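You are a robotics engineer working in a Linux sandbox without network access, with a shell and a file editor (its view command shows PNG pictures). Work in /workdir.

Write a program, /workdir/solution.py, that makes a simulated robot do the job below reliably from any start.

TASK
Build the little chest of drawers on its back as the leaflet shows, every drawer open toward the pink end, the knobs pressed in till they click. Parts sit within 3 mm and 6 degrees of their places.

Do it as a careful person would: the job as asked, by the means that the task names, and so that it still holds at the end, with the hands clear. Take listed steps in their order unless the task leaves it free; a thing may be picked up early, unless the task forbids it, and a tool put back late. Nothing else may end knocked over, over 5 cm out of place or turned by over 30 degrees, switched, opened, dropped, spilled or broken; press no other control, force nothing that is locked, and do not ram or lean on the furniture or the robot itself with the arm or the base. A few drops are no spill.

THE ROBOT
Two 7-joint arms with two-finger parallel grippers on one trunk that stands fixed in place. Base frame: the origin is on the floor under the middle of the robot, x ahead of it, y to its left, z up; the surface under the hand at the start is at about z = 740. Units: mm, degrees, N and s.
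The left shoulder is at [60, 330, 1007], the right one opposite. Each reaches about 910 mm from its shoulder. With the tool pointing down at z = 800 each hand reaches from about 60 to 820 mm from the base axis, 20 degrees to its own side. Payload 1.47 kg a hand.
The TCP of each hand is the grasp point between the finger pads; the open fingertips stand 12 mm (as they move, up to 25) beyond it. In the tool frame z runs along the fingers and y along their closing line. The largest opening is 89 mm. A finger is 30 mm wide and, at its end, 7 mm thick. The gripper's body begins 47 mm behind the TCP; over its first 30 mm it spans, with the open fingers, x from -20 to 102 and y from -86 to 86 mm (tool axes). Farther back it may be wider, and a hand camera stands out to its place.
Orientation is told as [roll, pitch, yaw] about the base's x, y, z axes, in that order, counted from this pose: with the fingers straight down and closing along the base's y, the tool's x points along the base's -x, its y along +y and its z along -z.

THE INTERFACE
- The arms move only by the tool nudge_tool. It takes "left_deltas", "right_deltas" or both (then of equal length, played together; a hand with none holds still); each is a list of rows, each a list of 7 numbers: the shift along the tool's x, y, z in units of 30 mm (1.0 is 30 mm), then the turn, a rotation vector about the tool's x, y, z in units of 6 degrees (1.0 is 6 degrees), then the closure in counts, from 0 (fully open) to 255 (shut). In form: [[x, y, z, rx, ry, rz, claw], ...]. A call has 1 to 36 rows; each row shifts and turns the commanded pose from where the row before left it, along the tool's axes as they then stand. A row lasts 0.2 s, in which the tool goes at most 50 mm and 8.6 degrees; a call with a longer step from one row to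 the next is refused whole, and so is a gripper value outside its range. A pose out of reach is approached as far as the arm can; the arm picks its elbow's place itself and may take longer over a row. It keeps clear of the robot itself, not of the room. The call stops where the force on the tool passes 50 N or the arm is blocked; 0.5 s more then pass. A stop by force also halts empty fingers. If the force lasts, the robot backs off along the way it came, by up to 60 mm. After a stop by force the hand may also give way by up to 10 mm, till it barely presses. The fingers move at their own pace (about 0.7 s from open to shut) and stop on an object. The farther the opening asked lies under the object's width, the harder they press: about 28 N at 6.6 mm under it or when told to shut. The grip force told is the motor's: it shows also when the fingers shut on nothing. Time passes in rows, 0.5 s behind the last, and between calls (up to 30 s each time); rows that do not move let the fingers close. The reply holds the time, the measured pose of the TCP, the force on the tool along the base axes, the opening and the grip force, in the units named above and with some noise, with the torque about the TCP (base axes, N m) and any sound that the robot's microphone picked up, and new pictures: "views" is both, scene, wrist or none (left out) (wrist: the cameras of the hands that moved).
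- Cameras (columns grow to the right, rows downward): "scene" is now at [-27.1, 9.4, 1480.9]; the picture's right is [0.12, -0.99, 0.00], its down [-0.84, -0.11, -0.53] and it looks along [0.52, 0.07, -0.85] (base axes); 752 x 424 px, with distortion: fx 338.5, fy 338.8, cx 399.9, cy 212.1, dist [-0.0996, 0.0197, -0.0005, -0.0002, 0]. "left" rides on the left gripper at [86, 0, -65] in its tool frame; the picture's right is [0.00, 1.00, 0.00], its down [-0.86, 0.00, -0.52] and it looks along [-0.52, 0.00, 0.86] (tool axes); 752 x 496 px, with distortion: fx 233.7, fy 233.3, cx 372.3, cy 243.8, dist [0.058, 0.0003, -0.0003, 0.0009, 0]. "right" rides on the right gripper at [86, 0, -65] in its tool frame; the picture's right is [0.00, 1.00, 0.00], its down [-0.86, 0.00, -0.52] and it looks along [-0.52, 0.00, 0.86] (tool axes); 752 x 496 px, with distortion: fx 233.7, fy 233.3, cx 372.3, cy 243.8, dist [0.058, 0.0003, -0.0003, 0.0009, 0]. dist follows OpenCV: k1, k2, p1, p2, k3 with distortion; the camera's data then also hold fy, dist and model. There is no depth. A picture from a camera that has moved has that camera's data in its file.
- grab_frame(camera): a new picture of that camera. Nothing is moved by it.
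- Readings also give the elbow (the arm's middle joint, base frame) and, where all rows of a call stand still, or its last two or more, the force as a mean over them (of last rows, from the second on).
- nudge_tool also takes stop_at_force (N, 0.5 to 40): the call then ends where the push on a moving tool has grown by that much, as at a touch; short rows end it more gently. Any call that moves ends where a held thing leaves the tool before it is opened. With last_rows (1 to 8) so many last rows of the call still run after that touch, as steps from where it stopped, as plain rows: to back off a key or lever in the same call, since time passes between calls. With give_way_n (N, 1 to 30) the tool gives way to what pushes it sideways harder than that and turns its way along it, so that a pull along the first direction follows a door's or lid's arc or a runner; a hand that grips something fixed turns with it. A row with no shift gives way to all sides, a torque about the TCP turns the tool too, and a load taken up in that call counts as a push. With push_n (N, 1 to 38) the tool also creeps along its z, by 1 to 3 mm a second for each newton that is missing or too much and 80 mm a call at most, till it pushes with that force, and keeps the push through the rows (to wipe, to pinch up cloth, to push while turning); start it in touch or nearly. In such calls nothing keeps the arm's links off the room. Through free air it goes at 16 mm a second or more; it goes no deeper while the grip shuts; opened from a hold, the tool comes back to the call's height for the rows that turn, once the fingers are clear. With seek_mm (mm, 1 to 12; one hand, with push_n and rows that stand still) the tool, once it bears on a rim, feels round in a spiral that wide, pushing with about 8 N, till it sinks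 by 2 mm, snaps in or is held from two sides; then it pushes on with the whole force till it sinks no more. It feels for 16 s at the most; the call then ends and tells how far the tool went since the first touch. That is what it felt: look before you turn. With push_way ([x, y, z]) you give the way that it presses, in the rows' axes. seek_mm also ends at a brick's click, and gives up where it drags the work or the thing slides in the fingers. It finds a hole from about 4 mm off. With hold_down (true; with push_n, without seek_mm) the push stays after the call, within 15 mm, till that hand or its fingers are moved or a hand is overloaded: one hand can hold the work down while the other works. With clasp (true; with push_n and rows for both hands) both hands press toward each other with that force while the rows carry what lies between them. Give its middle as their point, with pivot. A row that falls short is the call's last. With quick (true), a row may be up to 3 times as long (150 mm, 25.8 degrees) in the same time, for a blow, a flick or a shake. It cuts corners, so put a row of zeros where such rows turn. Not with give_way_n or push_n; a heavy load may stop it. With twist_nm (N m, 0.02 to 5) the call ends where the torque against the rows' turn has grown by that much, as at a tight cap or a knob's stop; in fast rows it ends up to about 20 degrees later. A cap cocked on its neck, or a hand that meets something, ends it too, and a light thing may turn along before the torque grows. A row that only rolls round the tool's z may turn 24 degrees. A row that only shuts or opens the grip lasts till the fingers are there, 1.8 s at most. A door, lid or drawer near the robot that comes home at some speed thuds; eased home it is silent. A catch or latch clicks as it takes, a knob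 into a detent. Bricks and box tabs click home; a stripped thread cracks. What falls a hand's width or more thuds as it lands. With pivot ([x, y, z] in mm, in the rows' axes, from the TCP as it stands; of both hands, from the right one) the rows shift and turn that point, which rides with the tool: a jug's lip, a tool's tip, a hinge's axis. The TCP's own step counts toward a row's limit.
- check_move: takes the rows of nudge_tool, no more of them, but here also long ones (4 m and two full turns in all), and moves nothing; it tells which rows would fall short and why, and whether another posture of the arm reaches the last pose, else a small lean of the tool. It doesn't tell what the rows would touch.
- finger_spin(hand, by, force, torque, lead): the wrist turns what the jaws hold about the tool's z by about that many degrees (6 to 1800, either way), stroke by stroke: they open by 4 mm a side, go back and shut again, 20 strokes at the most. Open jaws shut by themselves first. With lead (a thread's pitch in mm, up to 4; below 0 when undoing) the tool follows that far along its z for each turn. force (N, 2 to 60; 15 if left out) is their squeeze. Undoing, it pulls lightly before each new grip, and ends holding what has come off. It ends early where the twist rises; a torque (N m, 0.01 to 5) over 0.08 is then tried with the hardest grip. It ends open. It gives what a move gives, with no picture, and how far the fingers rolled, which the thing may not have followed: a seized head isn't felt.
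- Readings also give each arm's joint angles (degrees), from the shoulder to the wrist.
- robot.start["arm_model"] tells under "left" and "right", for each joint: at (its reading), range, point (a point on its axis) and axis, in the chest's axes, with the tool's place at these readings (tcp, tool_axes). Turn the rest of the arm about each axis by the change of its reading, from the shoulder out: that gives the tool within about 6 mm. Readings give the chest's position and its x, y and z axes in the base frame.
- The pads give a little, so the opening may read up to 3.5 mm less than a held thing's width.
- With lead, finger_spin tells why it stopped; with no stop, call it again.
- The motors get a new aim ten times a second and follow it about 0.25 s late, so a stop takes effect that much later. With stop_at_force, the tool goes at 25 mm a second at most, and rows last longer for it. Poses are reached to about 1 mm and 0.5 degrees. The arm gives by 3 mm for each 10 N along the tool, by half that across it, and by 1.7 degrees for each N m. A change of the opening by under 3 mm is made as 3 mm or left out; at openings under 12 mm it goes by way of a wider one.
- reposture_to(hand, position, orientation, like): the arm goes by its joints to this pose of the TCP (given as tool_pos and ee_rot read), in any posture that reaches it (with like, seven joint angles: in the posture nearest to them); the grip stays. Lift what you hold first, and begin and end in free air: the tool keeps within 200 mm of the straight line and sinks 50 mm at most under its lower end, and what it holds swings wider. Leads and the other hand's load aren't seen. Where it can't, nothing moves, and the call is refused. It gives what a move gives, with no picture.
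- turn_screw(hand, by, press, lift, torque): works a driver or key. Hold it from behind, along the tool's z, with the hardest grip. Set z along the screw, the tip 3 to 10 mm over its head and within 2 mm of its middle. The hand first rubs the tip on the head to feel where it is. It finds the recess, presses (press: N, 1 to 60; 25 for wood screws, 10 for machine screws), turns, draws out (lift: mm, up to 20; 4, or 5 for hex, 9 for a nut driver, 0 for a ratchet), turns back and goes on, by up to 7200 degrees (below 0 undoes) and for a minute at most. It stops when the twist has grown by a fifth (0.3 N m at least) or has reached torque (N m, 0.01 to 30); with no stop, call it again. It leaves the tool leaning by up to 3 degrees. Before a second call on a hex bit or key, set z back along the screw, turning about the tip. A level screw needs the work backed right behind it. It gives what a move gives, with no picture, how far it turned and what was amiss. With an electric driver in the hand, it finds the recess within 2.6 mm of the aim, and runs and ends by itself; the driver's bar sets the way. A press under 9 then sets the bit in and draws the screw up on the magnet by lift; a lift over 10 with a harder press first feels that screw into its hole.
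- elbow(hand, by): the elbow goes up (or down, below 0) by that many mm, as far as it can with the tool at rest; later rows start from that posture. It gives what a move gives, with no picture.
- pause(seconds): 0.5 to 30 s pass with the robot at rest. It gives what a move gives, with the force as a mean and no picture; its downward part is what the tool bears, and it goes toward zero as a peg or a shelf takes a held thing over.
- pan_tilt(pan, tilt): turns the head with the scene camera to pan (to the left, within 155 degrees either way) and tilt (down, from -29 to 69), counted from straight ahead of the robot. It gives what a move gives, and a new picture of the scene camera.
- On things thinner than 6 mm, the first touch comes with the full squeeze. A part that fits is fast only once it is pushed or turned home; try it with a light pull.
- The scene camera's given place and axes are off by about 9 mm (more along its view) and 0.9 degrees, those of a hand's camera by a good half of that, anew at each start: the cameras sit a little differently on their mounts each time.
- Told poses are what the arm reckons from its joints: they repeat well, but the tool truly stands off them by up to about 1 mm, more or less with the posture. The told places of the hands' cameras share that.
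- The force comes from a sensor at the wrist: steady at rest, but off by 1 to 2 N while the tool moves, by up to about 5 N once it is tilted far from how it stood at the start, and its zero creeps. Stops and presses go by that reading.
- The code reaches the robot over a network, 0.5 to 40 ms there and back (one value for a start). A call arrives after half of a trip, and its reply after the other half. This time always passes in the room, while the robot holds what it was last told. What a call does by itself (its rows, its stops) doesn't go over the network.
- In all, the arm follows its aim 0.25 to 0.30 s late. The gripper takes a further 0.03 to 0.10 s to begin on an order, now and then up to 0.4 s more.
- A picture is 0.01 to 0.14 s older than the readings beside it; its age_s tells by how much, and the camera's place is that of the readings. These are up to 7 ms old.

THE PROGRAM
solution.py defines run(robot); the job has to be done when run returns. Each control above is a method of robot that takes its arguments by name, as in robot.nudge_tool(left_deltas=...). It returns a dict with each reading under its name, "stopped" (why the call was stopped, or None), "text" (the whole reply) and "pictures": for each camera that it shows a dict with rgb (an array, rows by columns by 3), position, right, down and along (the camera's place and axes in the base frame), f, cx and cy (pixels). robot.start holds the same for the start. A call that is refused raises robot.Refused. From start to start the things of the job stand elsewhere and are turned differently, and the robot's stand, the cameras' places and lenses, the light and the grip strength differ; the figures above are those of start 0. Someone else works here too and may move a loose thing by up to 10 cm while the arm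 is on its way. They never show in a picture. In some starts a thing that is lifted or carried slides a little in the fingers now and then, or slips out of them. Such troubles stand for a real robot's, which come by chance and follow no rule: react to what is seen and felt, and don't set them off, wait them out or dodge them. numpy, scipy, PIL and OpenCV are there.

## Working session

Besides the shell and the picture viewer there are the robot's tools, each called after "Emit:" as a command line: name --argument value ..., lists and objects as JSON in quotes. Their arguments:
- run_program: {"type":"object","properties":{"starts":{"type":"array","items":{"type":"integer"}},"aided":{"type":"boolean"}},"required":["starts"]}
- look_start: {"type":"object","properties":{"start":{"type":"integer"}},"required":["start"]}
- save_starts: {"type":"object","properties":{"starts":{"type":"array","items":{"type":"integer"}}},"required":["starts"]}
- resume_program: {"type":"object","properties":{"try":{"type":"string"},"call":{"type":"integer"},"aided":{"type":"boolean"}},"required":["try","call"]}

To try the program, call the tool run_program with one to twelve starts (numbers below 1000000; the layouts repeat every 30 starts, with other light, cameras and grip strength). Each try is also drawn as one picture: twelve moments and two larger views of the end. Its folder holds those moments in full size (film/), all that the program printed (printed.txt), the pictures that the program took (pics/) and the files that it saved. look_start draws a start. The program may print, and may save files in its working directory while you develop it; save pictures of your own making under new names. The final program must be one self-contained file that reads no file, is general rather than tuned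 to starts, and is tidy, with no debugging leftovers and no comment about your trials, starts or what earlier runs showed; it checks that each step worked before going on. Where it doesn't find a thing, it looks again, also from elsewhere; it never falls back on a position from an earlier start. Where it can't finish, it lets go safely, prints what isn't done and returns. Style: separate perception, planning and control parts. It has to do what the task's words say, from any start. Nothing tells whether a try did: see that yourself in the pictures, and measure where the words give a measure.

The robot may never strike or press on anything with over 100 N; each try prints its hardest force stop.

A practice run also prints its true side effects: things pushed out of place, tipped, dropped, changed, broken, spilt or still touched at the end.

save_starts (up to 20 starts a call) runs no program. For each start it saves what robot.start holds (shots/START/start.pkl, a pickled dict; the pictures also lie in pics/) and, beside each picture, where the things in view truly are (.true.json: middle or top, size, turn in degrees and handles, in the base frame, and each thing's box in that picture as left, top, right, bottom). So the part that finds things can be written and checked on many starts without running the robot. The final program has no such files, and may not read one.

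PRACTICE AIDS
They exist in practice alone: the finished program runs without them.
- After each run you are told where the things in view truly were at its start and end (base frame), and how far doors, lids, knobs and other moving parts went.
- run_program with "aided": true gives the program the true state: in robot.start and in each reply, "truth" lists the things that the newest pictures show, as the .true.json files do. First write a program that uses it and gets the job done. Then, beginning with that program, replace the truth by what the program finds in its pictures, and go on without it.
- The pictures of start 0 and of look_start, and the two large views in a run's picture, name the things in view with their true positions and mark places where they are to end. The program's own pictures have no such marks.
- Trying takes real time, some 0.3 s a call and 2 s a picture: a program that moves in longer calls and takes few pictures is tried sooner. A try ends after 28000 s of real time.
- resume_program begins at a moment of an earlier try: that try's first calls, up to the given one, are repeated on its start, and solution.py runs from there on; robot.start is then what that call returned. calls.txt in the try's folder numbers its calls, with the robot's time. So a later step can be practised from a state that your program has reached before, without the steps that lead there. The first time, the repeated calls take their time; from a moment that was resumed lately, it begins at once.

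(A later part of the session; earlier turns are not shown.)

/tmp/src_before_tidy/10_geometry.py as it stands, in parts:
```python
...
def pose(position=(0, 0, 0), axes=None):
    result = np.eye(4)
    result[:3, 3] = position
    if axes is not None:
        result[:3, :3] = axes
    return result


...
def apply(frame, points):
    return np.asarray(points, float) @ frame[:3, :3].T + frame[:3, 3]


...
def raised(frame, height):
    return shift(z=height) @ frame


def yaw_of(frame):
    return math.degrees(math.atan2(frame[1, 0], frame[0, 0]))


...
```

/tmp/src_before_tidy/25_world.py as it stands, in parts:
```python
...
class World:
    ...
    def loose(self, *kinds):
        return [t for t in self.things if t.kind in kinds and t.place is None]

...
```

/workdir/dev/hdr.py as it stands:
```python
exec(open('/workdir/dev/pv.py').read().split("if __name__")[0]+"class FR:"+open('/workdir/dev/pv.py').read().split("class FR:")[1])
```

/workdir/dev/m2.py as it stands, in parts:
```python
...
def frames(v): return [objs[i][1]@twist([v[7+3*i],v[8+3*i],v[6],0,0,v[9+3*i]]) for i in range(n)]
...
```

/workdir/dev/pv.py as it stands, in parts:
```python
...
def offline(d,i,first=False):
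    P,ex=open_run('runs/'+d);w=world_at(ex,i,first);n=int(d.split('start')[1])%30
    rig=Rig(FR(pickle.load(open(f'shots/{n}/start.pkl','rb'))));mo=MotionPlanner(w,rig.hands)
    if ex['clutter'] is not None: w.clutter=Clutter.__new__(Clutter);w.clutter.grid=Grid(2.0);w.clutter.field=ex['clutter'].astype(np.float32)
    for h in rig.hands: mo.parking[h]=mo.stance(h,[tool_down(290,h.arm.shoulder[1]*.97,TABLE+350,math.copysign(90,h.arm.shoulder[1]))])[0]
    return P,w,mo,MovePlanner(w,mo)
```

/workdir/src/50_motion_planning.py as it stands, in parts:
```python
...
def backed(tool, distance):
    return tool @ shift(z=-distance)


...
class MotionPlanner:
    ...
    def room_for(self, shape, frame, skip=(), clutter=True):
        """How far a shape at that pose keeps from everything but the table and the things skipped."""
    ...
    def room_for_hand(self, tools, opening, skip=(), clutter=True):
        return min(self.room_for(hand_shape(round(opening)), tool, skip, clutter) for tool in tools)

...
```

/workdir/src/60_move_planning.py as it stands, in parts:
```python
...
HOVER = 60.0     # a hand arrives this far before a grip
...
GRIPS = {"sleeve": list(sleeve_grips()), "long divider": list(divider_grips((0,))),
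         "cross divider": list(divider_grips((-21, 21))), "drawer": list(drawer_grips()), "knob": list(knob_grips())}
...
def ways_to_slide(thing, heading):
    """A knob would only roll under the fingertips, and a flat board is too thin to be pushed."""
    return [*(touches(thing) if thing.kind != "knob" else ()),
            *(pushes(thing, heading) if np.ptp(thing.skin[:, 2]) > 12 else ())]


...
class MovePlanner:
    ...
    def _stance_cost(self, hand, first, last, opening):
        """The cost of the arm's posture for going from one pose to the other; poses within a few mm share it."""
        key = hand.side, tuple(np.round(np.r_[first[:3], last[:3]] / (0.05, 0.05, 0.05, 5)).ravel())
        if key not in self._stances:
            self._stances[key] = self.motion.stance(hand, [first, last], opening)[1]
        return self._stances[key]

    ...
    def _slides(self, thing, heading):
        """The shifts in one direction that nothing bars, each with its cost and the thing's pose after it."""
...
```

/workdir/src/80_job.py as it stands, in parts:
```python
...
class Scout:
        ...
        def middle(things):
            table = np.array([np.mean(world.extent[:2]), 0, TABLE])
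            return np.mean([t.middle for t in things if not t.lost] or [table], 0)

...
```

View /workdir/v/a.png

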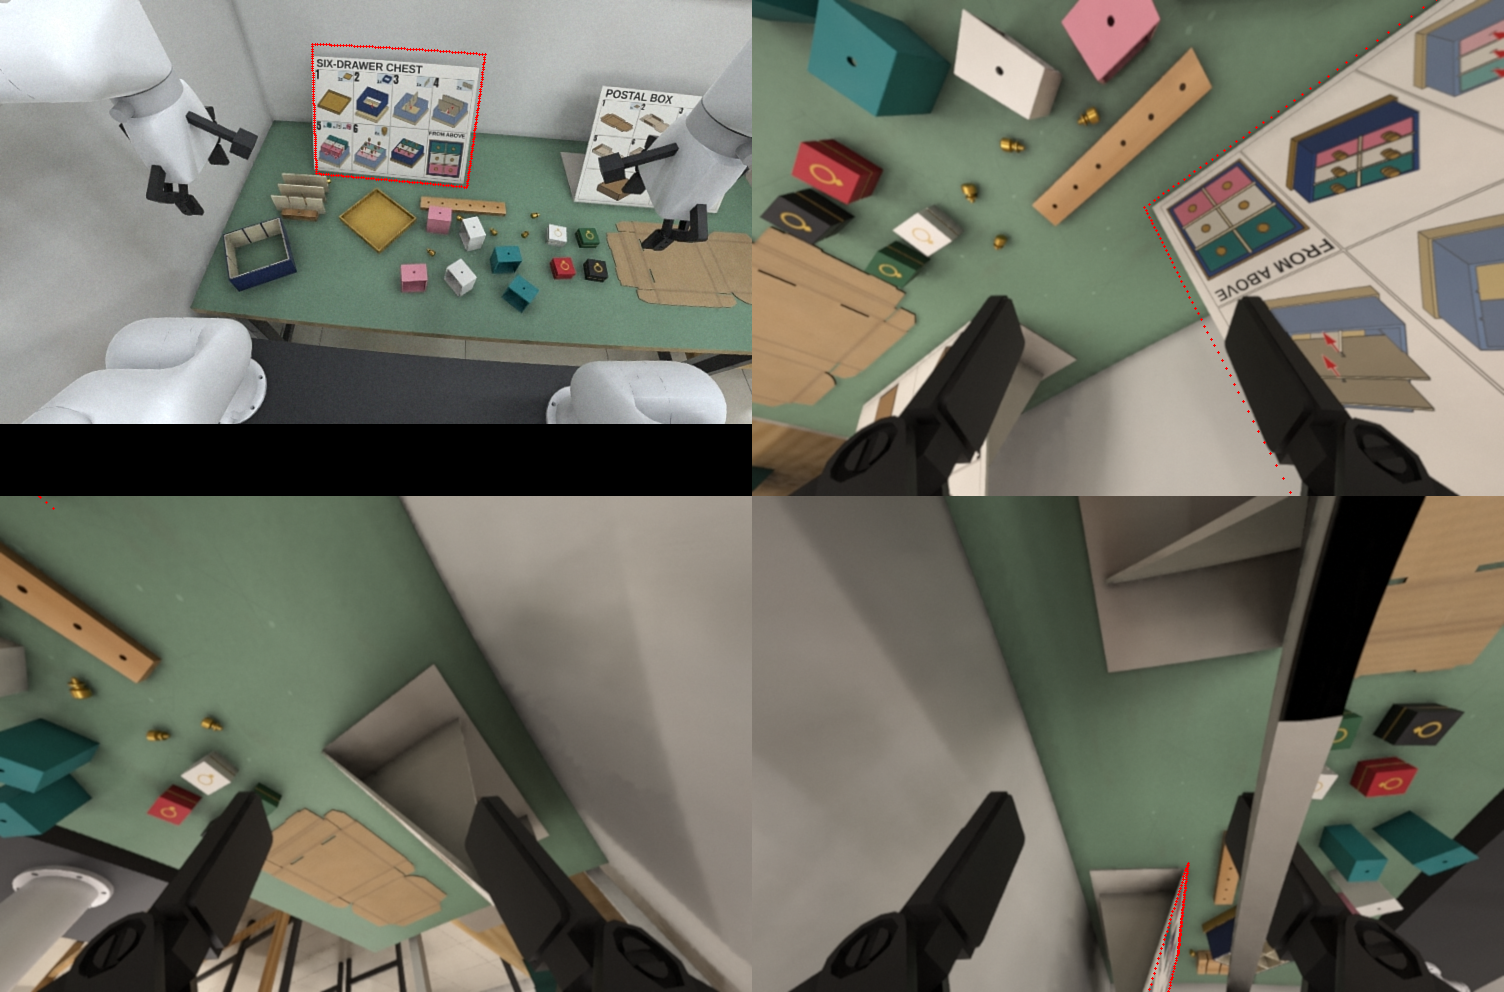

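```bash
cd /workdir && grep -n "seek knob\|anyhow knob" runs/052_start134/dev.txt | cut -c1-170; ls -d runs/*start14 runs/*start44 runs/*start74 runs/*start104 2>/dev/null; grep -n "extent" src/*.py | cut -c1-170; python3 dev/pv.py 052_start134 154,155,157,158 1
```

```text
15:  33   54s cpu  16 p13  seek knob True [ 790.2  -149.86  747.  ] up[1. 0. 0.] terr [157.2  -66.86   0.  ] 130.0
16:  33   54s cpu  18 p13  seek knob True [ 836.3  -210.98  747.  ] up[1. 0. 0.] terr [ 203.3  -127.98    0.  ] 126.0
17:  33   54s cpu  19 p13  seek knob True [530.46  13.66 747.  ] up[1. 0. 0.] terr [0.46 0.66 0.  ] 0.0
18:  33   54s cpu  21 p13  seek knob True [740.96 286.66 747.  ] up[1. 0. 0.] terr [0.96 0.66 0.  ] 1.0
19:  33   54s cpu  22 p13  seek knob True [ 565.86 -106.62  747.  ] up[1. 0. 0.] terr [0.86 0.38 0.  ] 1.0
20:  33   54s cpu  24 p13  seek knob True [633.74 -82.56 747.  ] up[1. 0. 0.] terr [0.74 0.44 0.  ] 0.0
453: 717 1239s cpu 190 p156 anyhow knob True [740.06 285.46 747.  ] up[1. 0. 0.] terr [ 0.06 -0.54  0.  ] 5.0 P[154, 155, 156] near[740. 285. 747.] [0.64, 0.58, 0.33, 0.2
454: 724 1257s cpu 195 p158 anyhow knob True [740.04 285.78 747.  ] up[1. 0. 0.] terr [ 0.04 -0.22  0.  ] 2.0 P[157, 158, 154, 155] near[740. 285. 747.] [0.73, 0.64, 0.67
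459: 735 1283s cpu 205 p161 anyhow knob True [740.34 285.78 747.  ] up[1. 0. 0.] terr [ 0.34 -0.22  0.  ] 2.0 P[159, 160, 161] near[740. 286. 747.] [0.62, 0.57, 0.32, 0.1
460: 742 1301s cpu 209 p163 anyhow knob True [740.55 285.93 747.  ] up[1. 0. 0.] terr [ 0.55 -0.07  0.  ] 2.0 P[162, 163, 159, 160] near[740. 286. 747.] [0.71, 0.66, 0.67
465: 752 1324s cpu 219 p166 anyhow knob True [740.28 285.84 747.  ] up[1. 0. 0.] terr [ 0.28 -0.16  0.  ] 2.0 P[164, 165, 166] near[741. 286. 747.] [0.64, 0.57, 0.32, 0.1
466: 759 1342s cpu 223 p168 anyhow knob True [740.49 285.89 747.  ] up[1. 0. 0.] terr [ 0.49 -0.11  0.  ] 2.0 P[167, 168, 164, 165] near[740. 286. 747.] [0.72, 0.67, 0.68
471: 770 1367s cpu 233 p171 anyhow knob True [740.4  286.01 747.  ] up[1. 0. 0.] terr [0.4  0.01 0.  ] 2.0 P[169, 170, 171] near[740. 286. 747.] [0.64, 0.58, 0.33, 0.23, 
472: 777 1385s cpu 238 p173 anyhow knob True [740.27 285.73 747.  ] up[1. 0. 0.] terr [ 0.27 -0.27  0.  ] 4.0 P[172, 173, 169, 170] near[740. 286. 747.] [0.75, 0.69, 0.7,
477: 788 1410s cpu 248 p176 anyhow knob True [740.27 285.67 747.  ] up[1. 0. 0.] terr [ 0.27 -0.33  0.  ] 4.0 P[174, 175, 176] near[740. 286. 747.] [0.65, 0.59, 0.33, 0.2
478: 795 1428s cpu 253 p178 anyhow knob True [740.56 285.97 747.  ] up[1. 0. 0.] terr [ 0.56 -0.03  0.  ] 2.0 P[177, 178, 174, 175] near[740. 286. 747.] [0.71, 0.67, 0.67
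483: 806 1452s cpu 262 p181 anyhow knob True [740.56 286.32 747.  ] up[1. 0. 0.] terr [0.56 0.32 0.  ] 1.0 P[179, 180, 181] near[741. 286. 747.] [0.63, 0.59, 0.34, 0.22, 
484: 813 1470s cpu 267 p183 anyhow knob True [740.26 285.72 747.  ] up[1. 0. 0.] terr [ 0.26 -0.28  0.  ] 3.0 P[182, 183, 179, 180] near[741. 286. 747.] [0.74, 0.69, 0.75
runs/040_start14
runs/041_start14
src/25_world.py:31:        self.extent, self.fixtures, self.clutter = None, Boxes(), None
src/25_world.py:34:        x0, x1, y0, y1 = np.array(self.extent) + margin * np.array([1, -1, 1, -1])
src/35_room.py:46:    """The table's extent (x0, x1, y0, y1), and boxes for the walls and the leaflets that stand on it."""
src/35_room.py:53:    extent = xs[0], xs[-1], ys[0], ys[-1]
src/35_room.py:61:    return extent, fixtures
src/60_move_planning.py:306:            frame = flat_pose(self.world.extent[0] + depth, y, TABLE + height, yaw) @ turn(y=pitch) @ pose(axes=axes)
src/80_job.py:86:        self.world.extent, fixtures = measure_room(pictures)
src/80_job.py:87:        if self.world.extent is None:
src/80_job.py:110:            table = np.array([np.mean(world.extent[:2]), 0, TABLE])
src/80_job.py:153:        x0, _, y0, y1 = self.world.extent
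```

View /workdir/v/a.png

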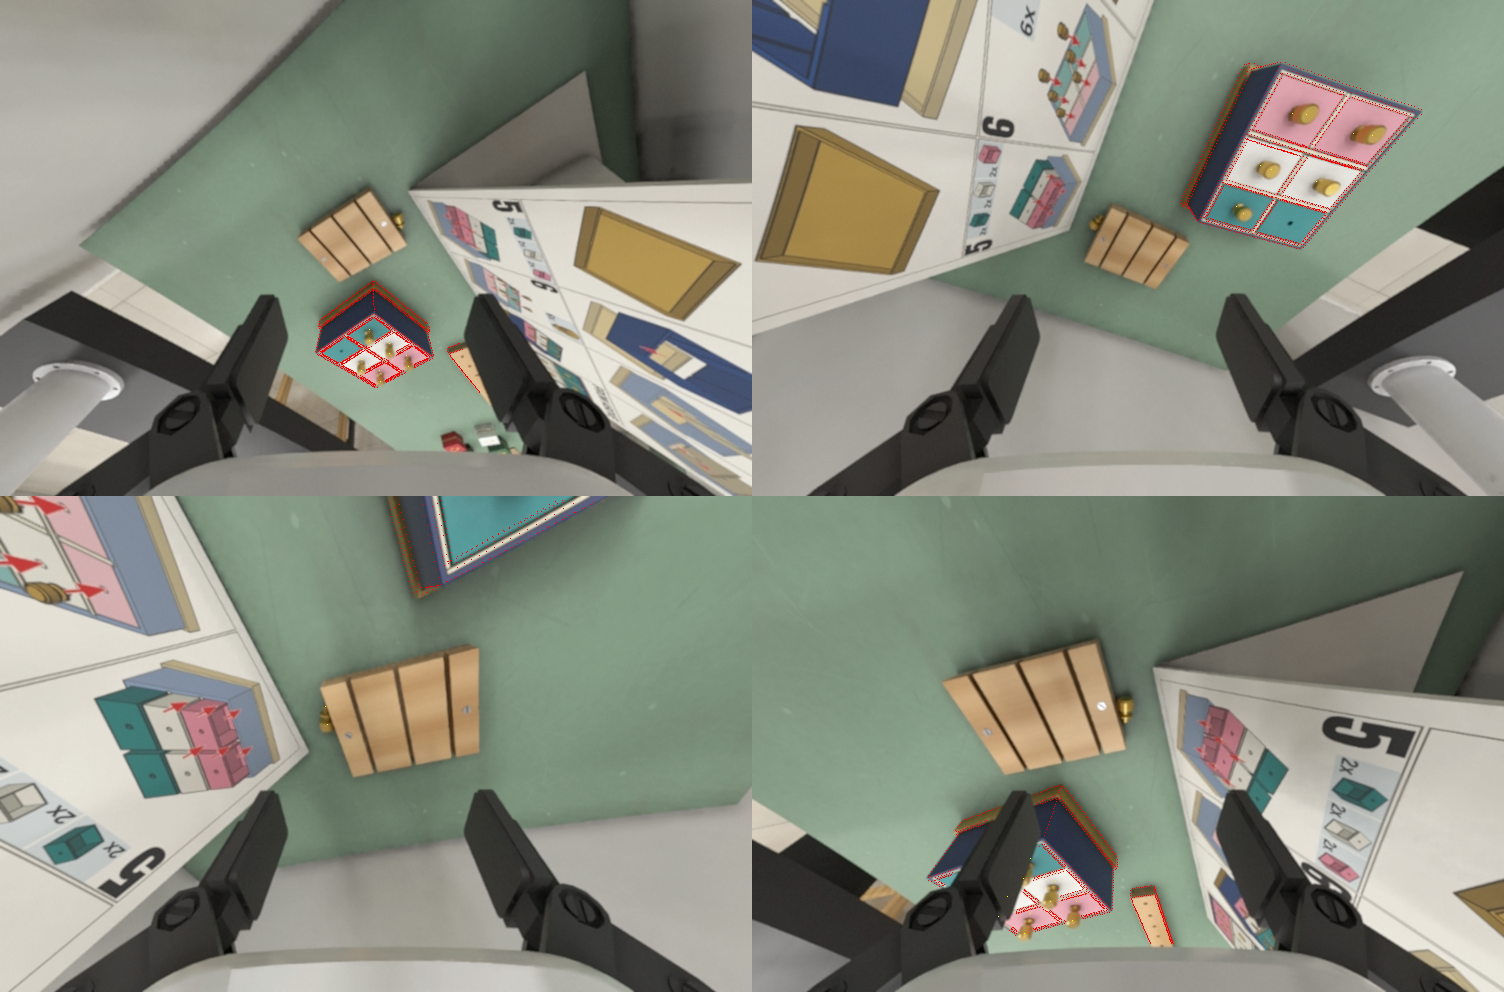

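```bash
cd /workdir && cat src/60_move_planning.py
```

```text
# ======================================================================================
# Planning: grips, the places in the chest, and which hand takes what where
# ======================================================================================

HOVER = 60.0     # a hand arrives this far before a grip


class Grip:
    """The tool's pose in a part's axes, the width between the pads, and the opening to go in with.

    `short` is how far over its seat the part has to be let go; None if the grip only serves to move it about.
    If it `bears`, the fingertips press on what the part lies on, or they would ride over its thin edges."""

    def __init__(self, tool, width, opening, cost=0.0, short=None, bears=False):
        self.tool, self.width, self.opening = tool, width, opening
        self.cost, self.short, self.bears = cost, short, bears


def pinch(point, yaw, width, depth, lean=0.0):
    """The tool's pose when the fingertips reach that deep past a point."""
    return tool_down(*point, yaw) @ turn(y=lean) @ shift(z=depth - fingertip(width))


def centred(held, meant):
    """A part's pose in the tool's axes once the pads have shut on it: they square it and push it to their middle."""
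    slip = held @ inverse(meant)
    squared = turn(y=rotation_vector(slip)[1]) @ meant
    return shift(*(apply(slip, (0, 0, 15)) - apply(squared @ inverse(meant), (0, 0, 15))) * (1, 0, 1)) @ squared


def actual_grip(hand, meant):
    """The grip with which the hand truly has its load; it only serves to move the part about."""
    return Grip(inverse(hand.grip), meant.width, meant.opening, bears=meant.bears)


def sleeve_grips():
    for quarter, along, yaw in itertools.product((0, 90, 180, 270), (0, -28, 28), (0, 180)):
        point = along, 60.0 if quarter % 180 else 65.6, DEPTH
        yield Grip(turn(z=quarter) @ pinch(point, yaw, 4.9, 24), 4.9, 26, abs(along) / 20, 0)


def divider_grips(places):
    """From above by its faces, at the given places or else near an end."""
    for along, yaw in itertools.product((*places, -39, 39), (0, 180)):
        yield Grip(pinch((along, 0, DEPTH), yaw, 3, 17), 3, 22, 0 if along in places else 0.9, 0)


def drawer_grips():
    """From above by its sides; or by its bottom and the rim of its open side, where the sides are not free."""
    for yaw, aside, opening in itertools.product((90, -90), (0, -9, 9), (70, 62)):
        yield Grip(pinch((0, aside, DEPTH), yaw, 54, 15), 54, opening, abs(aside) / 9 + (70 - opening) / 8, 17)
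    for yaw, aside in itertools.product((0, 180), (-16, 16)):
        yield Grip(pinch((aside, 0, DEPTH), yaw, 38, 15), 38, 48, 5, 17)


def box_grips(shape):
    """Grips from every side across a part's hull: near an end, which leaves the other hand room, or in the middle."""
    for axes in QUARTER_TURNS:
        length, width, height = 2 * np.abs(axes.T) @ shape.half

        def tool(along, depth):
            return pose(shape.middle, axes) @ shift(along, 0, depth - height / 2 - fingertip(width))

        if width < 65:
            for side in (1, -1) if height > 15 else (1, 0, -1):
                yield Grip(tool(side * min(length / 2 - 13, 40), min(15, height + 7)), width, max(width + 12, 22), 1)
            for along in (0, -18, 18, -36, 36) if height < 15 else ():
                yield Grip(tool(along, height), width, width + 6, 3 + (along / 12) ** 2, bears=True)


def low_pinch(rest, yaw, width, point, lean, inset):
    """The tool's pose in a resting part's axes: the pads' corners are just over the table, `inset` past a point."""
    reach = (rest[2, 3] - TABLE - 1 - inset * math.sin(math.radians(abs(lean)))) / math.cos(math.radians(lean))
    corner = shift(np.sign(lean) * (15 - inset), 0, reach - fingertip(width))
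    return pose(axes=rest[:3, :3].T) @ tool_down(*point, 0, yaw) @ turn(y=lean) @ corner


def knob_grips():
    """For a knob that lies with its x axis up, or stands on its head. The first two let a level hand build it in."""
    (lying, _), (standing, _) = RESTS["knob"]
    for opening, cost in ((28, 0), (21, 1.5)):
        yield Grip(low_pinch(lying, 0, 14, (0, 0), -7, 23.5), 14, opening, cost, 0)
    by_the_head = [(0, (0, 0), 14, 22, 1), (30, (0, 0), 15.5, 26, 4), (-30, (0, 0), 15.5, 26, 4)]
    by_both_ends = [(90, (6.5, 0), 22, 30, 3.5), (65, (6.5, 2.8), 23, 31, 6), (115, (6.5, -2.8), 23, 31, 6)]
    for (yaw, point, width, opening, cost), about in itertools.product(by_the_head + by_both_ends, (0, 180)):
        for lean, inset in ((2, 15), (12, 4), (-12, 4), (28, 5), (-26, 5), (42, 4.5)):
            yield Grip(low_pinch(lying, yaw + about, width, point, lean, inset), width, opening, cost + abs(lean) / 20)
    for yaw in range(0, 360, 45):
        yield Grip(low_pinch(standing, yaw, 14, (0, 0), 42, 4.5), 14, 24, 4)
    for yaw, lean in ((0, -8), (180, 8)):
        yield Grip(low_pinch(lying, yaw, 11, (10.5, 0), lean, 4.5), 11, 18, 5)


GRIPS = {"sleeve": list(sleeve_grips()), "long divider": list(divider_grips((0,))),
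         "cross divider": list(divider_grips((-21, 21))), "drawer": list(drawer_grips()), "knob": list(knob_grips())}
FITTING = {kind: [grip for grip in grips if grip.short is not None] for kind, grips in GRIPS.items()}
for _kind in ("sleeve", "drawer", *DIVIDERS):
    GRIPS[_kind] += box_grips(SHAPES[_kind])


@functools.lru_cache(maxsize=None)
def go_together(first, second):
    """Whether one hand can come for a part with the second grip, and the other then leave it from the first."""
    if first.tool[:3, 2] @ second.tool[:3, 2] > 0.5:
        return False
    giver, taker = hand_shape(round(first.opening)), hand_shape(round(second.opening))
    between = [inverse(backed(first.tool, a)) @ backed(second.tool, b) for a, b in ((0, 0), (0, 30), (30, 0))]
    return all(giver.boxes.distance(apply(frame, taker.skin)).min() > 9 for frame in between)


def rests_for_relay(thing):
    """How a part can be left on the table, over its origin. A knob that stands on its head is left to topple."""
    if thing.kind == "knob" and thing.pose[2, 2] < -0.8:
        return [shift(z=TABLE + 12) @ turn(x, y) @ turn(x=180) for x, y in ((65, 0), (-65, 0), (0, 65), (0, -65))]
    return [RESTS[thing.kind][0][0]]


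def as_held(thing, grip):
    """A part's pose about its middle when the hand that has it points straight down."""
    return pose(axes=HAND_DOWN @ grip.tool[:3, :3].T) @ pose(-thing.shape.middle)


def touches(thing):
    """Ways to set the shut fingertips on a part, as grips: on its highest points, or on a face that slopes little."""
    skin, shape, rise = thing.skin, thing.shape, thing.pose[2, :3]
    top = skin[skin[:, 2] > skin[:, 2].max() - 2.5]
    points = [(*top[:, :2].mean(0), top[:, 2].max())]
    if np.abs(rise).max() > 0.9:
        first, second, normal = np.roll(np.diag(shape.half * np.copysign(1, rise)), 2 - np.abs(rise).argmax(), 0)
        points += [apply(thing.pose, shape.middle + normal + aside) + 15 * UP * math.acos(min(np.abs(rise).max(), 1))
                   for aside in (0, first / 2, -first / 2, second / 2, -second / 2)]
    for (rank, point), yaw in itertools.product(enumerate(points), range(0, 360, 45)):
        tool = raised(tool_down(*point, yaw), fingertip(0))
        yield Grip(inverse(thing.pose) @ tool, 0, 0, min(rank, 2) / 2, bears=True)


def pushes(thing, heading):
    """Ways to set the shut fingertips behind a part, as grips, to push it along."""
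    level, way = shift(*thing.middle[:2], thing.skin[:, 2].min() + 7), turn(z=heading)[:2, 0]
    for yaw, (lean, inset) in itertools.product((90, -90, 0, 180), ((2, 15), (20, 5), (20, 1), (-26, 9), (38, 3))):
        for distance in range(11, 100, 3):
            tool = level @ low_pinch(shift(z=TABLE + 6), heading + yaw, 0, -distance * way, lean, inset)
            if hand_shape(0).boxes.moved(tool).distance(thing.skin).min() > (3 if thing.kind == "knob" else 8):
                yield Grip(inverse(thing.pose) @ tool, 0, 0, 1 + 2 * (yaw % 180 == 0) + (15 - inset) / 7)
                break


def ways_to_slide(thing, heading):
    """A knob would only roll under the fingertips, and a flat board is too thin to be pushed."""
    return [*(touches(thing) if thing.kind != "knob" else ()),
            *(pushes(thing, heading) if np.ptp(thing.skin[:, 2]) > 12 else ())]


class Move:
    """What a hand does with a thing and a grip; `action` is one of these:

    "build in" at the `place` of the chest, "set down" at the `spot`, "drag" along the table to the `spot`,
    or "hand over" at the `spot` in the air, where the other hand takes it with the `second` grip."""

    def __init__(self, action, cost, thing, hand, grip, place=None, spot=None, second=None):
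        self.action, self.cost, self.thing, self.hand, self.grip = action, cost, thing, hand, grip
        self.place, self.spot, self.second = place, spot, second
        self.watched = False     # whether the other hand's camera has the part in view


class MovePlanner:
    """Chooses the next move."""

    def __init__(self, world, motion):
        self.world, self.motion = world, motion
        self._stances = {}

    def _stance_cost(self, hand, first, last, opening):
        """The cost of the arm's posture for going from one pose to the other; poses within a few mm share it."""
        key = hand.side, tuple(np.round(np.r_[first[:3], last[:3]] / (0.05, 0.05, 0.05, 5)).ravel())
        if key not in self._stances:
            self._stances[key] = self.motion.stance(hand, [first, last], opening)[1]
        return self._stances[key]

    def _takes(self, thing, frame, grips, hands=None, daring=False, slack=math.inf):
        """The cost of each hand and grip that can take the thing from that pose, or leave it there.

        Grips that cost over `slack` more than the best are left out. The clutter is known only roughly, and errs
        on the large side: if `daring`, the fingers may feel their way into it."""
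        costs = {}
        for grip in sorted(grips, key=lambda grip: grip.cost):
            tool = frame @ grip.tool
            if tool[2, 2] > -0.5 or grip.cost > min(costs.values(), default=math.inf) + slack:
                continue
            tools, cost = [backed(tool, 3.5 * grip.bears), backed(tool, 25)], grip.cost + 6 * thing.missed.count(grip)
            room = self.motion.room_for_hand(tools, grip.opening, [thing])
            if daring and room <= 1:
                cost += 10 - max(room, -20) / 2 + 6 * len(thing.missed)
                room = self.motion.room_for_hand(tools, grip.opening, [thing], clutter=False)
            for hand in (hands or self.motion.hands) if room > 1 else ():
                more = self._stance_cost(hand, backed(tool, HOVER), tool, grip.opening) + (max(7 - room, 0) / 3) ** 2
                if more < math.inf:
                    costs[hand, grip] = cost + more
        return costs

    def _least_take(self, thing, frame):
        return min(self._takes(thing, frame, GRIPS[thing.kind], slack=0).values(), default=math.inf)

    def _build_cost(self, thing, hand, grip, place):
        tool = raised(self.world.seat(place) @ grip.tool, grip.short)
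        skip = [thing] + (self.world.chest if thing.kind != "knob" else [])
        room = self.motion.room_for_hand([tool], grip.width + 8, skip)
        if room < 2:
            return math.inf
        cramp = (max(4 - room, 0) / 1.5) ** 2
        return self._stance_cost(hand, raised(tool, ENTRY[thing.kind] + 40), tool, grip.width) + cramp

    def _knob_outlook(self, thing, places):
        """For each free hole: the least cost of the holes that are left once it has its knob."""
        holes = sorted({tuple(place[:2, 3]) for place in places})
        grip, ways = FITTING["knob"][0], {hole: [] for hole in holes}
        knobs = {hole: thing.shape.skin + self.world.seat(shift(*hole, places[0][2, 3]))[:3, 3] for hole in holes}
        for place in places:
            cost = min(self._build_cost(thing, hand, grip, place) for hand in self.motion.hands)
            fingers = hand_shape(grip.width + 8).boxes.moved(self.world.seat(place) @ grip.tool)
            barred_by = {hole for hole in holes if fingers.distance(knobs[hole]).min() < 4}
            ways[tuple(place[:2, 3])].append((min(cost, 50), barred_by))

        @functools.lru_cache(maxsize=None)
        def rest(filled):
            return min((min([cost for cost, barred_by in ways[hole] if not barred_by & filled] + [50])
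                        + rest(filled | {hole}) for hole in holes if hole not in filled), default=0)

        return {hole: rest(frozenset([hole])) for hole in holes}

    def _builder(self, thing):
        """A function that gives the cost and the best place for building the part in with a hand and a grip."""
        places = self.world.places_for(thing)
        outlook = self._knob_outlook(thing, places) if thing.kind == "knob" else {}
        least = min(outlook.values(), default=0)

        @functools.lru_cache(maxsize=None)
        def best(hand, grip):
            options = [(self._build_cost(thing, hand, grip, place) + outlook.get(tuple(place[:2, 3]), 0) - least, place)
                       for place in (places if grip.short is not None else ())]
            return min(options, key=lambda option: option[0], default=(math.inf, None))

        return best

    def _spots(self, thing):
        """Points of clear table that both hands reach, the best first."""
        points = Grid(25.0).at(TABLE + 5).reshape(-1, 3)
        radius = np.linalg.norm(thing.shape.half[:2])
        points = points[self.world.on_table(points, radius + 60)]
        room = self.world.distance(points, self.world.solids([thing], coarse=True)) - radius
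        reach = np.max([np.linalg.norm((points - hand.arm.shoulder)[:, :2], axis=1) for hand in self.motion.hands], 0)
        merit = np.minimum(room, 60) - np.maximum(reach - 600, 0) / 3 - 1000 * (room < 12)
        for _ in range(8):
            point = points[merit.argmax()]
            if merit.max() > -500:
                yield point * (1, 1, 0)
            merit[np.linalg.norm(points - point, axis=1) < 55] = -1000

    def _relay(self, thing, builder, takes):
        """The best move to a spot of the table from which the thing can be built in; None if there is none."""
        if thing.kind in DIVIDERS:
            return self._perch(thing, takes)
        takes = sorted(takes.items(), key=lambda take: take[1])[:6]
        fitting = [grip for grip in FITTING[thing.kind] if grip.cost < 1]
        rests, best = rests_for_relay(thing), None
        for rank, point in enumerate(self._spots(thing) if takes else ()):
            for rest, yaw in itertools.product(rests, range(0, 360, 45)):
                spot = flat_pose(*point, yaw) @ rest
                onward = 0 if len(rests) > 1 else min((cost + builder(*key)[0] for key, cost in
                                                       self._takes(thing, spot, fitting).items()), default=math.inf)
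                for (hand, grip), cost in takes:
                    cost += 5 + onward + rank / 2
                    if cost < (best.cost if best else math.inf):
                        cost += self._takes(thing, spot, [grip], [hand]).get((hand, grip), math.inf)
                        if cost < (best.cost if best else math.inf):
                            best = Move("set down", cost, thing, hand, grip, spot=spot)
            if best and best.cost < takes[0][1] + 9 + 2 * rank:
                break
        return best

    def _perch(self, thing, takes):
        """The best move that lays a board over a corner of the chest, where the fingers reach well past its edges."""
        deep, moves = [grip for grip in GRIPS[thing.kind] if grip.width == DEPTH and not grip.bears], []
        bearing = [((hand, grip), cost) for (hand, grip), cost in takes.items() if grip.bears]
        for (hand, grip), cost in sorted(bearing, key=lambda take: take[1])[:3]:
            for x, y, yaw in itertools.product((1, -1), (1, -1), (0, 180)):
                corner = self.world.base.pose @ flat_pose(48 * x, 54 * y, DEPTH + 1.5, yaw - 45 * x * y)
                spot = corner @ as_held(thing, grip)
                more = self._takes(thing, spot, [grip], [hand]).get((hand, grip), math.inf)
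                more += min(self._takes(thing, spot, deep, [hand]).values(), default=math.inf)
                moves.append(Move("set down", cost + more + np.linalg.norm(corner[:3, 3] - thing.middle) / 100 + 13,
                                  thing, hand, grip, spot=spot))
        return self._cheapest(moves)

    def _meeting(self, thing, giver, first, second):
        """The cost and the pose in the air at which a part can pass from one grip to the other."""
        taker, ways = self.motion.other(giver), (first.tool[:3, 2], second.tool[:3, 2])
        across = unit(ways[0] - ways[1])
        down = unit(ways[0] + ways[1]) if ways[0] @ ways[1] > -0.9 else -first.tool[:3, 0]
        toward = unit(taker.arm.shoulder - giver.arm.shoulder)
        axes = np.array([toward, -UP, np.cross(toward, -UP)]).T @ np.array([across, down, np.cross(across, down)])
        best = math.inf, None
        choices = (0, -35, 30, -70), (0, 30, -30), (130, 190), (0, 100, -100), (145, 210)
        for pitch, yaw, depth, y, height in itertools.product(*choices):
            frame = flat_pose(self.world.extent[0] + depth, y, TABLE + height, yaw) @ turn(y=pitch) @ pose(axes=axes)
            frame, cost = frame @ pose(-thing.shape.middle), height / 200
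            for hand, grip in ((giver, first), (taker, second)):
                tool = frame @ grip.tool
                if cost < best[0]:
                    cost += self._stance_cost(hand, backed(tool, HOVER), tool, grip.opening)
                if cost < best[0] and self.motion.room_aloft([backed(tool, HOVER), tool], grip.opening, [thing]) < 25:
                    cost = math.inf
            if cost < best[0] and self.motion.room_for(thing.shape, frame, [thing]) > 25:
                best = cost, frame
            if best[0] < 2.5:
                break
        return best

    def _handover(self, thing, builder, takes):
        """The best move that passes the thing to the other hand, to be built in or passed back; or None."""
        def passes(giver, first, grips):
            taker = self.motion.other(giver)
            return [(builder(taker, second)[0] + second.cost + 6 * thing.missed.count(second), second)
                    for second in grips if go_together(first, second)]

        options, fitting = [], [grip for grip in FITTING[thing.kind] if grip.cost < 1]
        for (hand, grip), cost in sorted(takes.items(), key=lambda take: take[1])[:6] if thing.kind != "knob" else ():
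            for more, second in passes(hand, grip, GRIPS[thing.kind]):
                back = min((rest for rest, _ in passes(self.motion.other(hand), second, fitting)), default=math.inf)
                back += second.cost + 6 * thing.missed.count(second) + 7
                options.append((cost + 7 + 16 * grip.bears + min(more, back), hand, grip, second))
        best = None
        for cost, hand, grip, second in sorted(options, key=lambda option: option[0])[:12]:
            if cost + 2 < (best.cost if best else math.inf):
                more, spot = self._meeting(thing, hand, grip, second)
                if cost + more < (best.cost if best else math.inf):
                    best = Move("hand over", cost + more, thing, hand, grip, spot=spot, second=second)
        return best

    def _slides(self, thing, heading):
        """The shifts in one direction that nothing bars, each with its cost and the thing's pose after it."""
        motion, solids, bottom = self.motion, self.world.solids([thing]), thing.skin[:, 2].min()
        under = np.array([(*(thing.middle[:2] + (x, y)), bottom - 3) for x in (-12, 12) for y in (-12, 12)])
        least = min(motion.room_for(thing.shape, raised(thing.pose, 1), [thing]), 3) - 2
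        for length in range(10, 181, 10):
            way = pose(length * turn(z=heading)[:3, 0])
            if motion.room_for(thing.shape, raised(way @ thing.pose, 1), [thing]) < least:
                return
            if not self.world.on_table(apply(way, thing.skin), 25).all():
                return
            resting = levelled(way @ thing.pose, thing.shape, anyhow=True)
            room = motion.room_for(thing.shape, raised(resting, 1), [thing])
            if solids.distance(apply(way, under)).max() < 0:
                yield length / 40, way, way @ thing.pose
            elif room > 5:
                yield length / 40 + max(28 - room, 0) / 3, way, resting

    def _drag(self, thing):
        """The best move that slides the thing to where it can be gripped, on what bears it or on the table; or None."""
        def room_for(grip, way):
            return self.motion.room_for_hand([raised(way @ thing.pose @ grip.tool, 1)], 0, [thing])

        lengthwise = thing.pose[:2, (np.linalg.norm(thing.pose[:2, :3], axis=0) * thing.shape.half).argmax()]
        headings = math.degrees(math.atan2(lengthwise[1], lengthwise[0])) + np.arange(0, 360, 30)
        slides = [(*slide, heading) for heading in headings for slide in self._slides(thing, heading)]
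        best, grips = Move("drag", math.inf, thing, None, None), {}
        for cost, way, resting, heading in sorted(slides, key=lambda slide: slide[0]):
            if cost + 12 > best.cost:
                break
            if heading not in grips:
                grips[heading] = [grip for grip in ways_to_slide(thing, heading) if room_for(grip, np.eye(4)) > 1]
            cost += 6 + self._least_take(thing, resting) if grips[heading] else math.inf
            for grip in (grip for grip in grips[heading] if cost + grip.cost < best.cost):
                room = min(room_for(grip, pose(share * way[:3, 3])) for share in np.linspace(0, 1, 5))
                tool = thing.pose @ grip.tool
                for hand in self.motion.hands if room > 1 else ():
                    more = self._stance_cost(hand, raised(tool, HOVER), way @ tool, 0) + max(8 - room, 0) / 2
                    if cost + grip.cost + more < best.cost:
                        best = Move("drag", cost + grip.cost + more, thing, hand, grip, spot=way @ thing.pose)
        return self._cheapest([best])

    def _make_room(self, thing):
        """The best move that takes a loose part next to the thing out of the way; None if there is none."""
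        moves = []
        for other in self.world.loose("drawer", "knob"):
            distance = other.shape.hull.moved(other.pose).distance(thing.skin).min()
            if other is not thing and not other.lost and distance < 30:
                move = self._relay(other, self._builder(other), self._takes(other, other.pose, GRIPS[other.kind]))
                other.lost = True
                afterwards = self._least_take(thing, thing.pose)
                other.lost = False
                if move:
                    move.cost += min(afterwards, 15) + distance / 10 + 3 * other.troubles
                    moves.append(move)
        return self._cheapest(moves)

    @staticmethod
    def _cheapest(moves):
        return min((move for move in moves if move and move.cost < math.inf), key=lambda move: move.cost, default=None)

    def next_move(self, things):
        """The best move for one of these parts: straight into the chest if one can go there. None if there is none."""
        self._stances = {key: cost for key, cost in self._stances.items() if cost < math.inf}
        builders, moves = {}, []
        for thing in things:
            builder = builders[str(thing)] = builders.get(str(thing)) or self._builder(thing)
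            for (hand, grip), cost in self._takes(thing, thing.pose, FITTING[thing.kind], daring=True).items():
                more, place = builder(hand, grip)
                moves.append(Move("build in", cost + more, thing, hand, grip, place=place))
        for thing in things:
            best = self._cheapest(moves)
            if best is None or best.cost > (9 if best.place is not None else 20):
                slack = 2 if thing.kind == "knob" else math.inf
                takes = self._takes(thing, thing.pose, GRIPS[thing.kind], daring=True, slack=slack)
                ways = [way(thing, builders[str(thing)], takes) for way in (self._relay, self._handover)]
                if not any(ways) or min(takes.values()) > (16 if thing.kind == "knob" else 10):
                    ways.append(self._drag(thing) or self._make_room(thing))
                moves += ways
        return self._cheapest(moves)

    def onward(self, thing, hand, grip):
        """The best move for a part that is in the hand; None if there is none. A grip that has failed is given up."""
        builder = self._builder(thing)
        cost, place = builder(hand, grip)
        moves = [Move("build in", cost + 50 * thing.missed.count(grip), thing, hand, grip, place=place)]
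        if cost == math.inf or grip in thing.missed:
            moves += [self._relay(thing, builder, {(hand, grip): 0}),
                      self._handover(thing, builder, {(hand, actual_grip(hand, grip)): 0})]
        return self._cheapest(moves)

    def putting_away(self, thing, hand, grip):
        """A move that leaves a held part on clear table, about as it is held; None if there is none."""
        for point, yaw in itertools.product(self._spots(thing), range(0, 360, 45)):
            spot = flat_pose(*point, yaw) @ as_held(thing, grip)
            lowest = min(apply(spot, thing.shape.skin)[:, 2].min(),
                         apply(spot @ grip.tool, hand_shape(round(grip.opening)).skin)[:, 2].min())
            if self._takes(thing, raised(spot, TABLE - lowest), [grip], [hand]):
                return Move("set down", 0, thing, hand, grip, spot=raised(spot, TABLE - lowest))
        return None
```

```bash
cd /workdir && for r in 040_start14 041_start14; do echo $r; grep -E "PLAN.*knob|FAILED|END" runs/$r/dev.txt | tail -8 | cut -c1-170; done; cat dev/hdr.py - > dev/t3.py <<'E'
for run,i in (('052_start134',158),('040_start14',60)):
    P,w,mo,pl=offline(run,i)
    k=[t for t in w.loose('knob') if t.middle[1]>250][0]
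    print(run,k.pose[:3,3],k.pose[:3,2],'rack',w.rack.pose[:3,3],yaw_of(w.rack.pose))
    for f,h in zip(w.fixtures.frames[2:],w.fixtures.halves[2:]):
        print('  foot',apply(f,[(-h[0],-h[1],-h[2]+100),(-h[0],h[1],-h[2]+100)]).round().tolist())
    for n,g in enumerate(GRIPS['knob']):
        tool=k.pose@g.tool;tools=[tool,backed(tool,25)]
        r=mo.room_for_hand(tools,g.opening,[k]);r2=mo.room_for_hand(tools,g.opening,[k],False)
        if r2>-4: print(n,'%.1f %.1f'%(r,r2),[round(float(pl._stance_cost(h,backed(tool,HOVER),tool,g.opening)),1) for h in mo.hands])
    print('own room',mo.room_for(k.shape,raised(k.pose,1),[k]),mo.room_for(k.shape,raised(k.pose,1),[k],False))
    lengthwise = k.pose[:2,2]
    for hd in math.degrees(math.atan2(lengthwise[1], lengthwise[0])) + np.arange(0, 360, 30):
        s=list(pl._slides(k,hd));G=ways_to_slide(k,hd)
        print(round(hd),len(s),[round(float(mo.room_for_hand([raised(k.pose@g.tool,1)],0,[k])),1) for g in G] if s else '')
E
python3 dev/t3.py
```

```text
040_start14
 584 1030s cpu 182 p123 PLAN drag knob [740.5  285.52 747.  ] left g- c15.1 spot [741.52 391.94 747.  ]
 609 1115s cpu 208 p127 PLAN drag knob [740.08 292.85 747.  ] left g- c17.0 spot [742.72 388.79 747.  ]
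 639 1196s cpu 246 p131 PLAN drag knob [745.48 321.86 747.  ] left g- c14.7 spot [747.38 385.64 747.  ]
 670 1284s cpu 262 p135 PLAN drag knob [759.64 309.24 751.  ] left g- c16.2 spot [759.64 369.24 744.5 ]
 692 1344s cpu 283 p139 FAILED no hand can bring the knob to its place
 710 1397s cpu 299 p144 PLAN set down knob [762.99 328.09 747.  ] left g46 c27.7 spot [ 435. -115.  747.]
 734 1443s cpu 301 p148 PLAN build in knob [ 430.4 -110.4  747. ] right g0 c0.0 place [-29.5  43. ] 150
 783 1526s cpu 303 p157 END ['rack', 'strip']
041_start14
 471  810s cpu 103 p101 PLAN set down knob [ 790.6  -150.16  747.  ] right g3 c8.5 spot [ 435. -115.  747.]
 494  846s cpu 108 p105 PLAN build in knob [ 432.6 -120.6  747. ] left g0 c0.1 place [ 29.5 -43. ] -120
 519  888s cpu 113 p109 PLAN set down knob [ 835.56 -210.84  747.  ] right g6 c13.5 spot [ 435. -115.  747.]
 542  926s cpu 117 p113 PLAN build in knob [ 432.2 -108.6  747. ] right g0 c0.1 place [29.5 43. ] 150
 563  960s cpu 147 p117 PLAN drag knob [739.96 285.16 747.  ] left g- c20.6 spot [741.2  441.54 747.  ]
 615 1096s cpu 165 p129 PLAN set down knob [731.28 385.7  747.  ] left g9 c8.5 spot [ 435. -115.  747.]
 636 1132s cpu 167 p133 PLAN build in knob [ 435.9 -120.6  747. ] right g0 c0.1 place [-29.5  43. ] 150
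 673 1194s cpu 169 p140 END ['rack', 'strip']
052_start134 [741.17 292.18 747.  ] [0.17 0.98 0.  ] rack [676.08 300.39 740.  ] 89.98721504369786
  foot [[777.0, -109.0, 740.0], [763.0, 324.0, 740.0]]
40 -2.3 -2.3 [1.3, inf]
own room 0.9139389092777961 0.9139389092777961
80 14 [-19.0, -2.9, -1.6, -65.1, -5.2, -4.6, -6.7, -8.1, -3.5, -39.4, -9.4, -8.2, -8.2, -4.1, -7.5, -9.2, -4.2, -4.5, -7.9, -7.5]
110 0 
140 0 
170 0 
200 0 
230 0 
260 0 
290 2 [-9.2, -8.1, -8.2, -7.9, -23.1, -9.8, -7.7, -3.0, -9.6, -7.1, -9.8, -8.2, -8.2, -9.6, -7.8, -9.8, -8.2, -8.2, -9.6, -7.5]
320 1 [-9.8, -8.2, -8.2, -12.1, -7.8, -9.8, -8.2, -8.2, -9.6, -7.8, -9.8, -8.2, -8.2, -9.6, -13.1, -9.8, -8.2, -8.2, -32.1, -7.8]
350 1 [-9.8, -8.2, -8.2, -9.6, -7.8, -9.8, -8.2, -8.2, -9.6, -7.8, -9.8, -8.2, -8.2, -9.6, -24.4, -9.8, -8.2, -8.2, -44.8, -7.8]
380 1 [-9.8, -8.2, -8.2, -9.6, -7.8, -9.8, -8.2, -8.2, -9.6, -7.8, -9.8, -8.2, -8.2, -9.6, -23.1, -9.8, -8.2, -8.2, -26.9, -7.8]
410 1 [-9.8, -5.0, -3.0, -35.9, -6.8, -9.2, -8.1, -8.2, -7.9, -16.6, -9.8, -8.2, -8.2, -14.8, -14.4, -9.8, -8.2, -8.2, -9.6, -7.5]
040_start14 [741.97 292.51 747.  ] [0.24 0.97 0.  ] rack [676.48 299.97 740.  ] 90.04641249176103
  foot [[776.0, -110.0, 740.0], [763.0, 325.0, 740.0]]
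40 -3.7 -3.7 [0.9, inf]
own room 1.101495014983989 1.101495014983989
76 15 [-17.4, -2.9, -2.9, -63.5, -5.2, -6.1, -8.1, -8.1, -3.5, -37.6, -9.8, -8.2, -8.2, -4.5, -7.5, -9.2, -6.0, -5.7, -7.9, -7.5]
106 0 
136 0 
166 0 
196 0 
226 0 
256 0 
286 2 [-9.2, -8.1, -8.2, -7.9, -26.7, -9.8, -4.8, -2.9, -9.0, -5.2, -9.8, -8.2, -8.2, -8.1, -7.8, -9.8, -8.2, -8.2, -9.6, -7.5]
316 1 [-9.8, -8.2, -8.2, -9.6, -7.8, -9.8, -8.2, -8.2, -9.6, -7.8, -9.8, -8.2, -8.2, -9.6, -11.6, -9.8, -8.2, -8.2, -29.5, -7.8]
346 0 
376 0 
406 1 [-9.8, -7.3, -4.4, -30.9, -7.5, -9.2, -8.2, -8.2, -7.9, -13.1, -9.8, -8.2, -8.2, -9.6, -15.5, -9.8, -8.2, -8.2, -9.6, -7.5]
```

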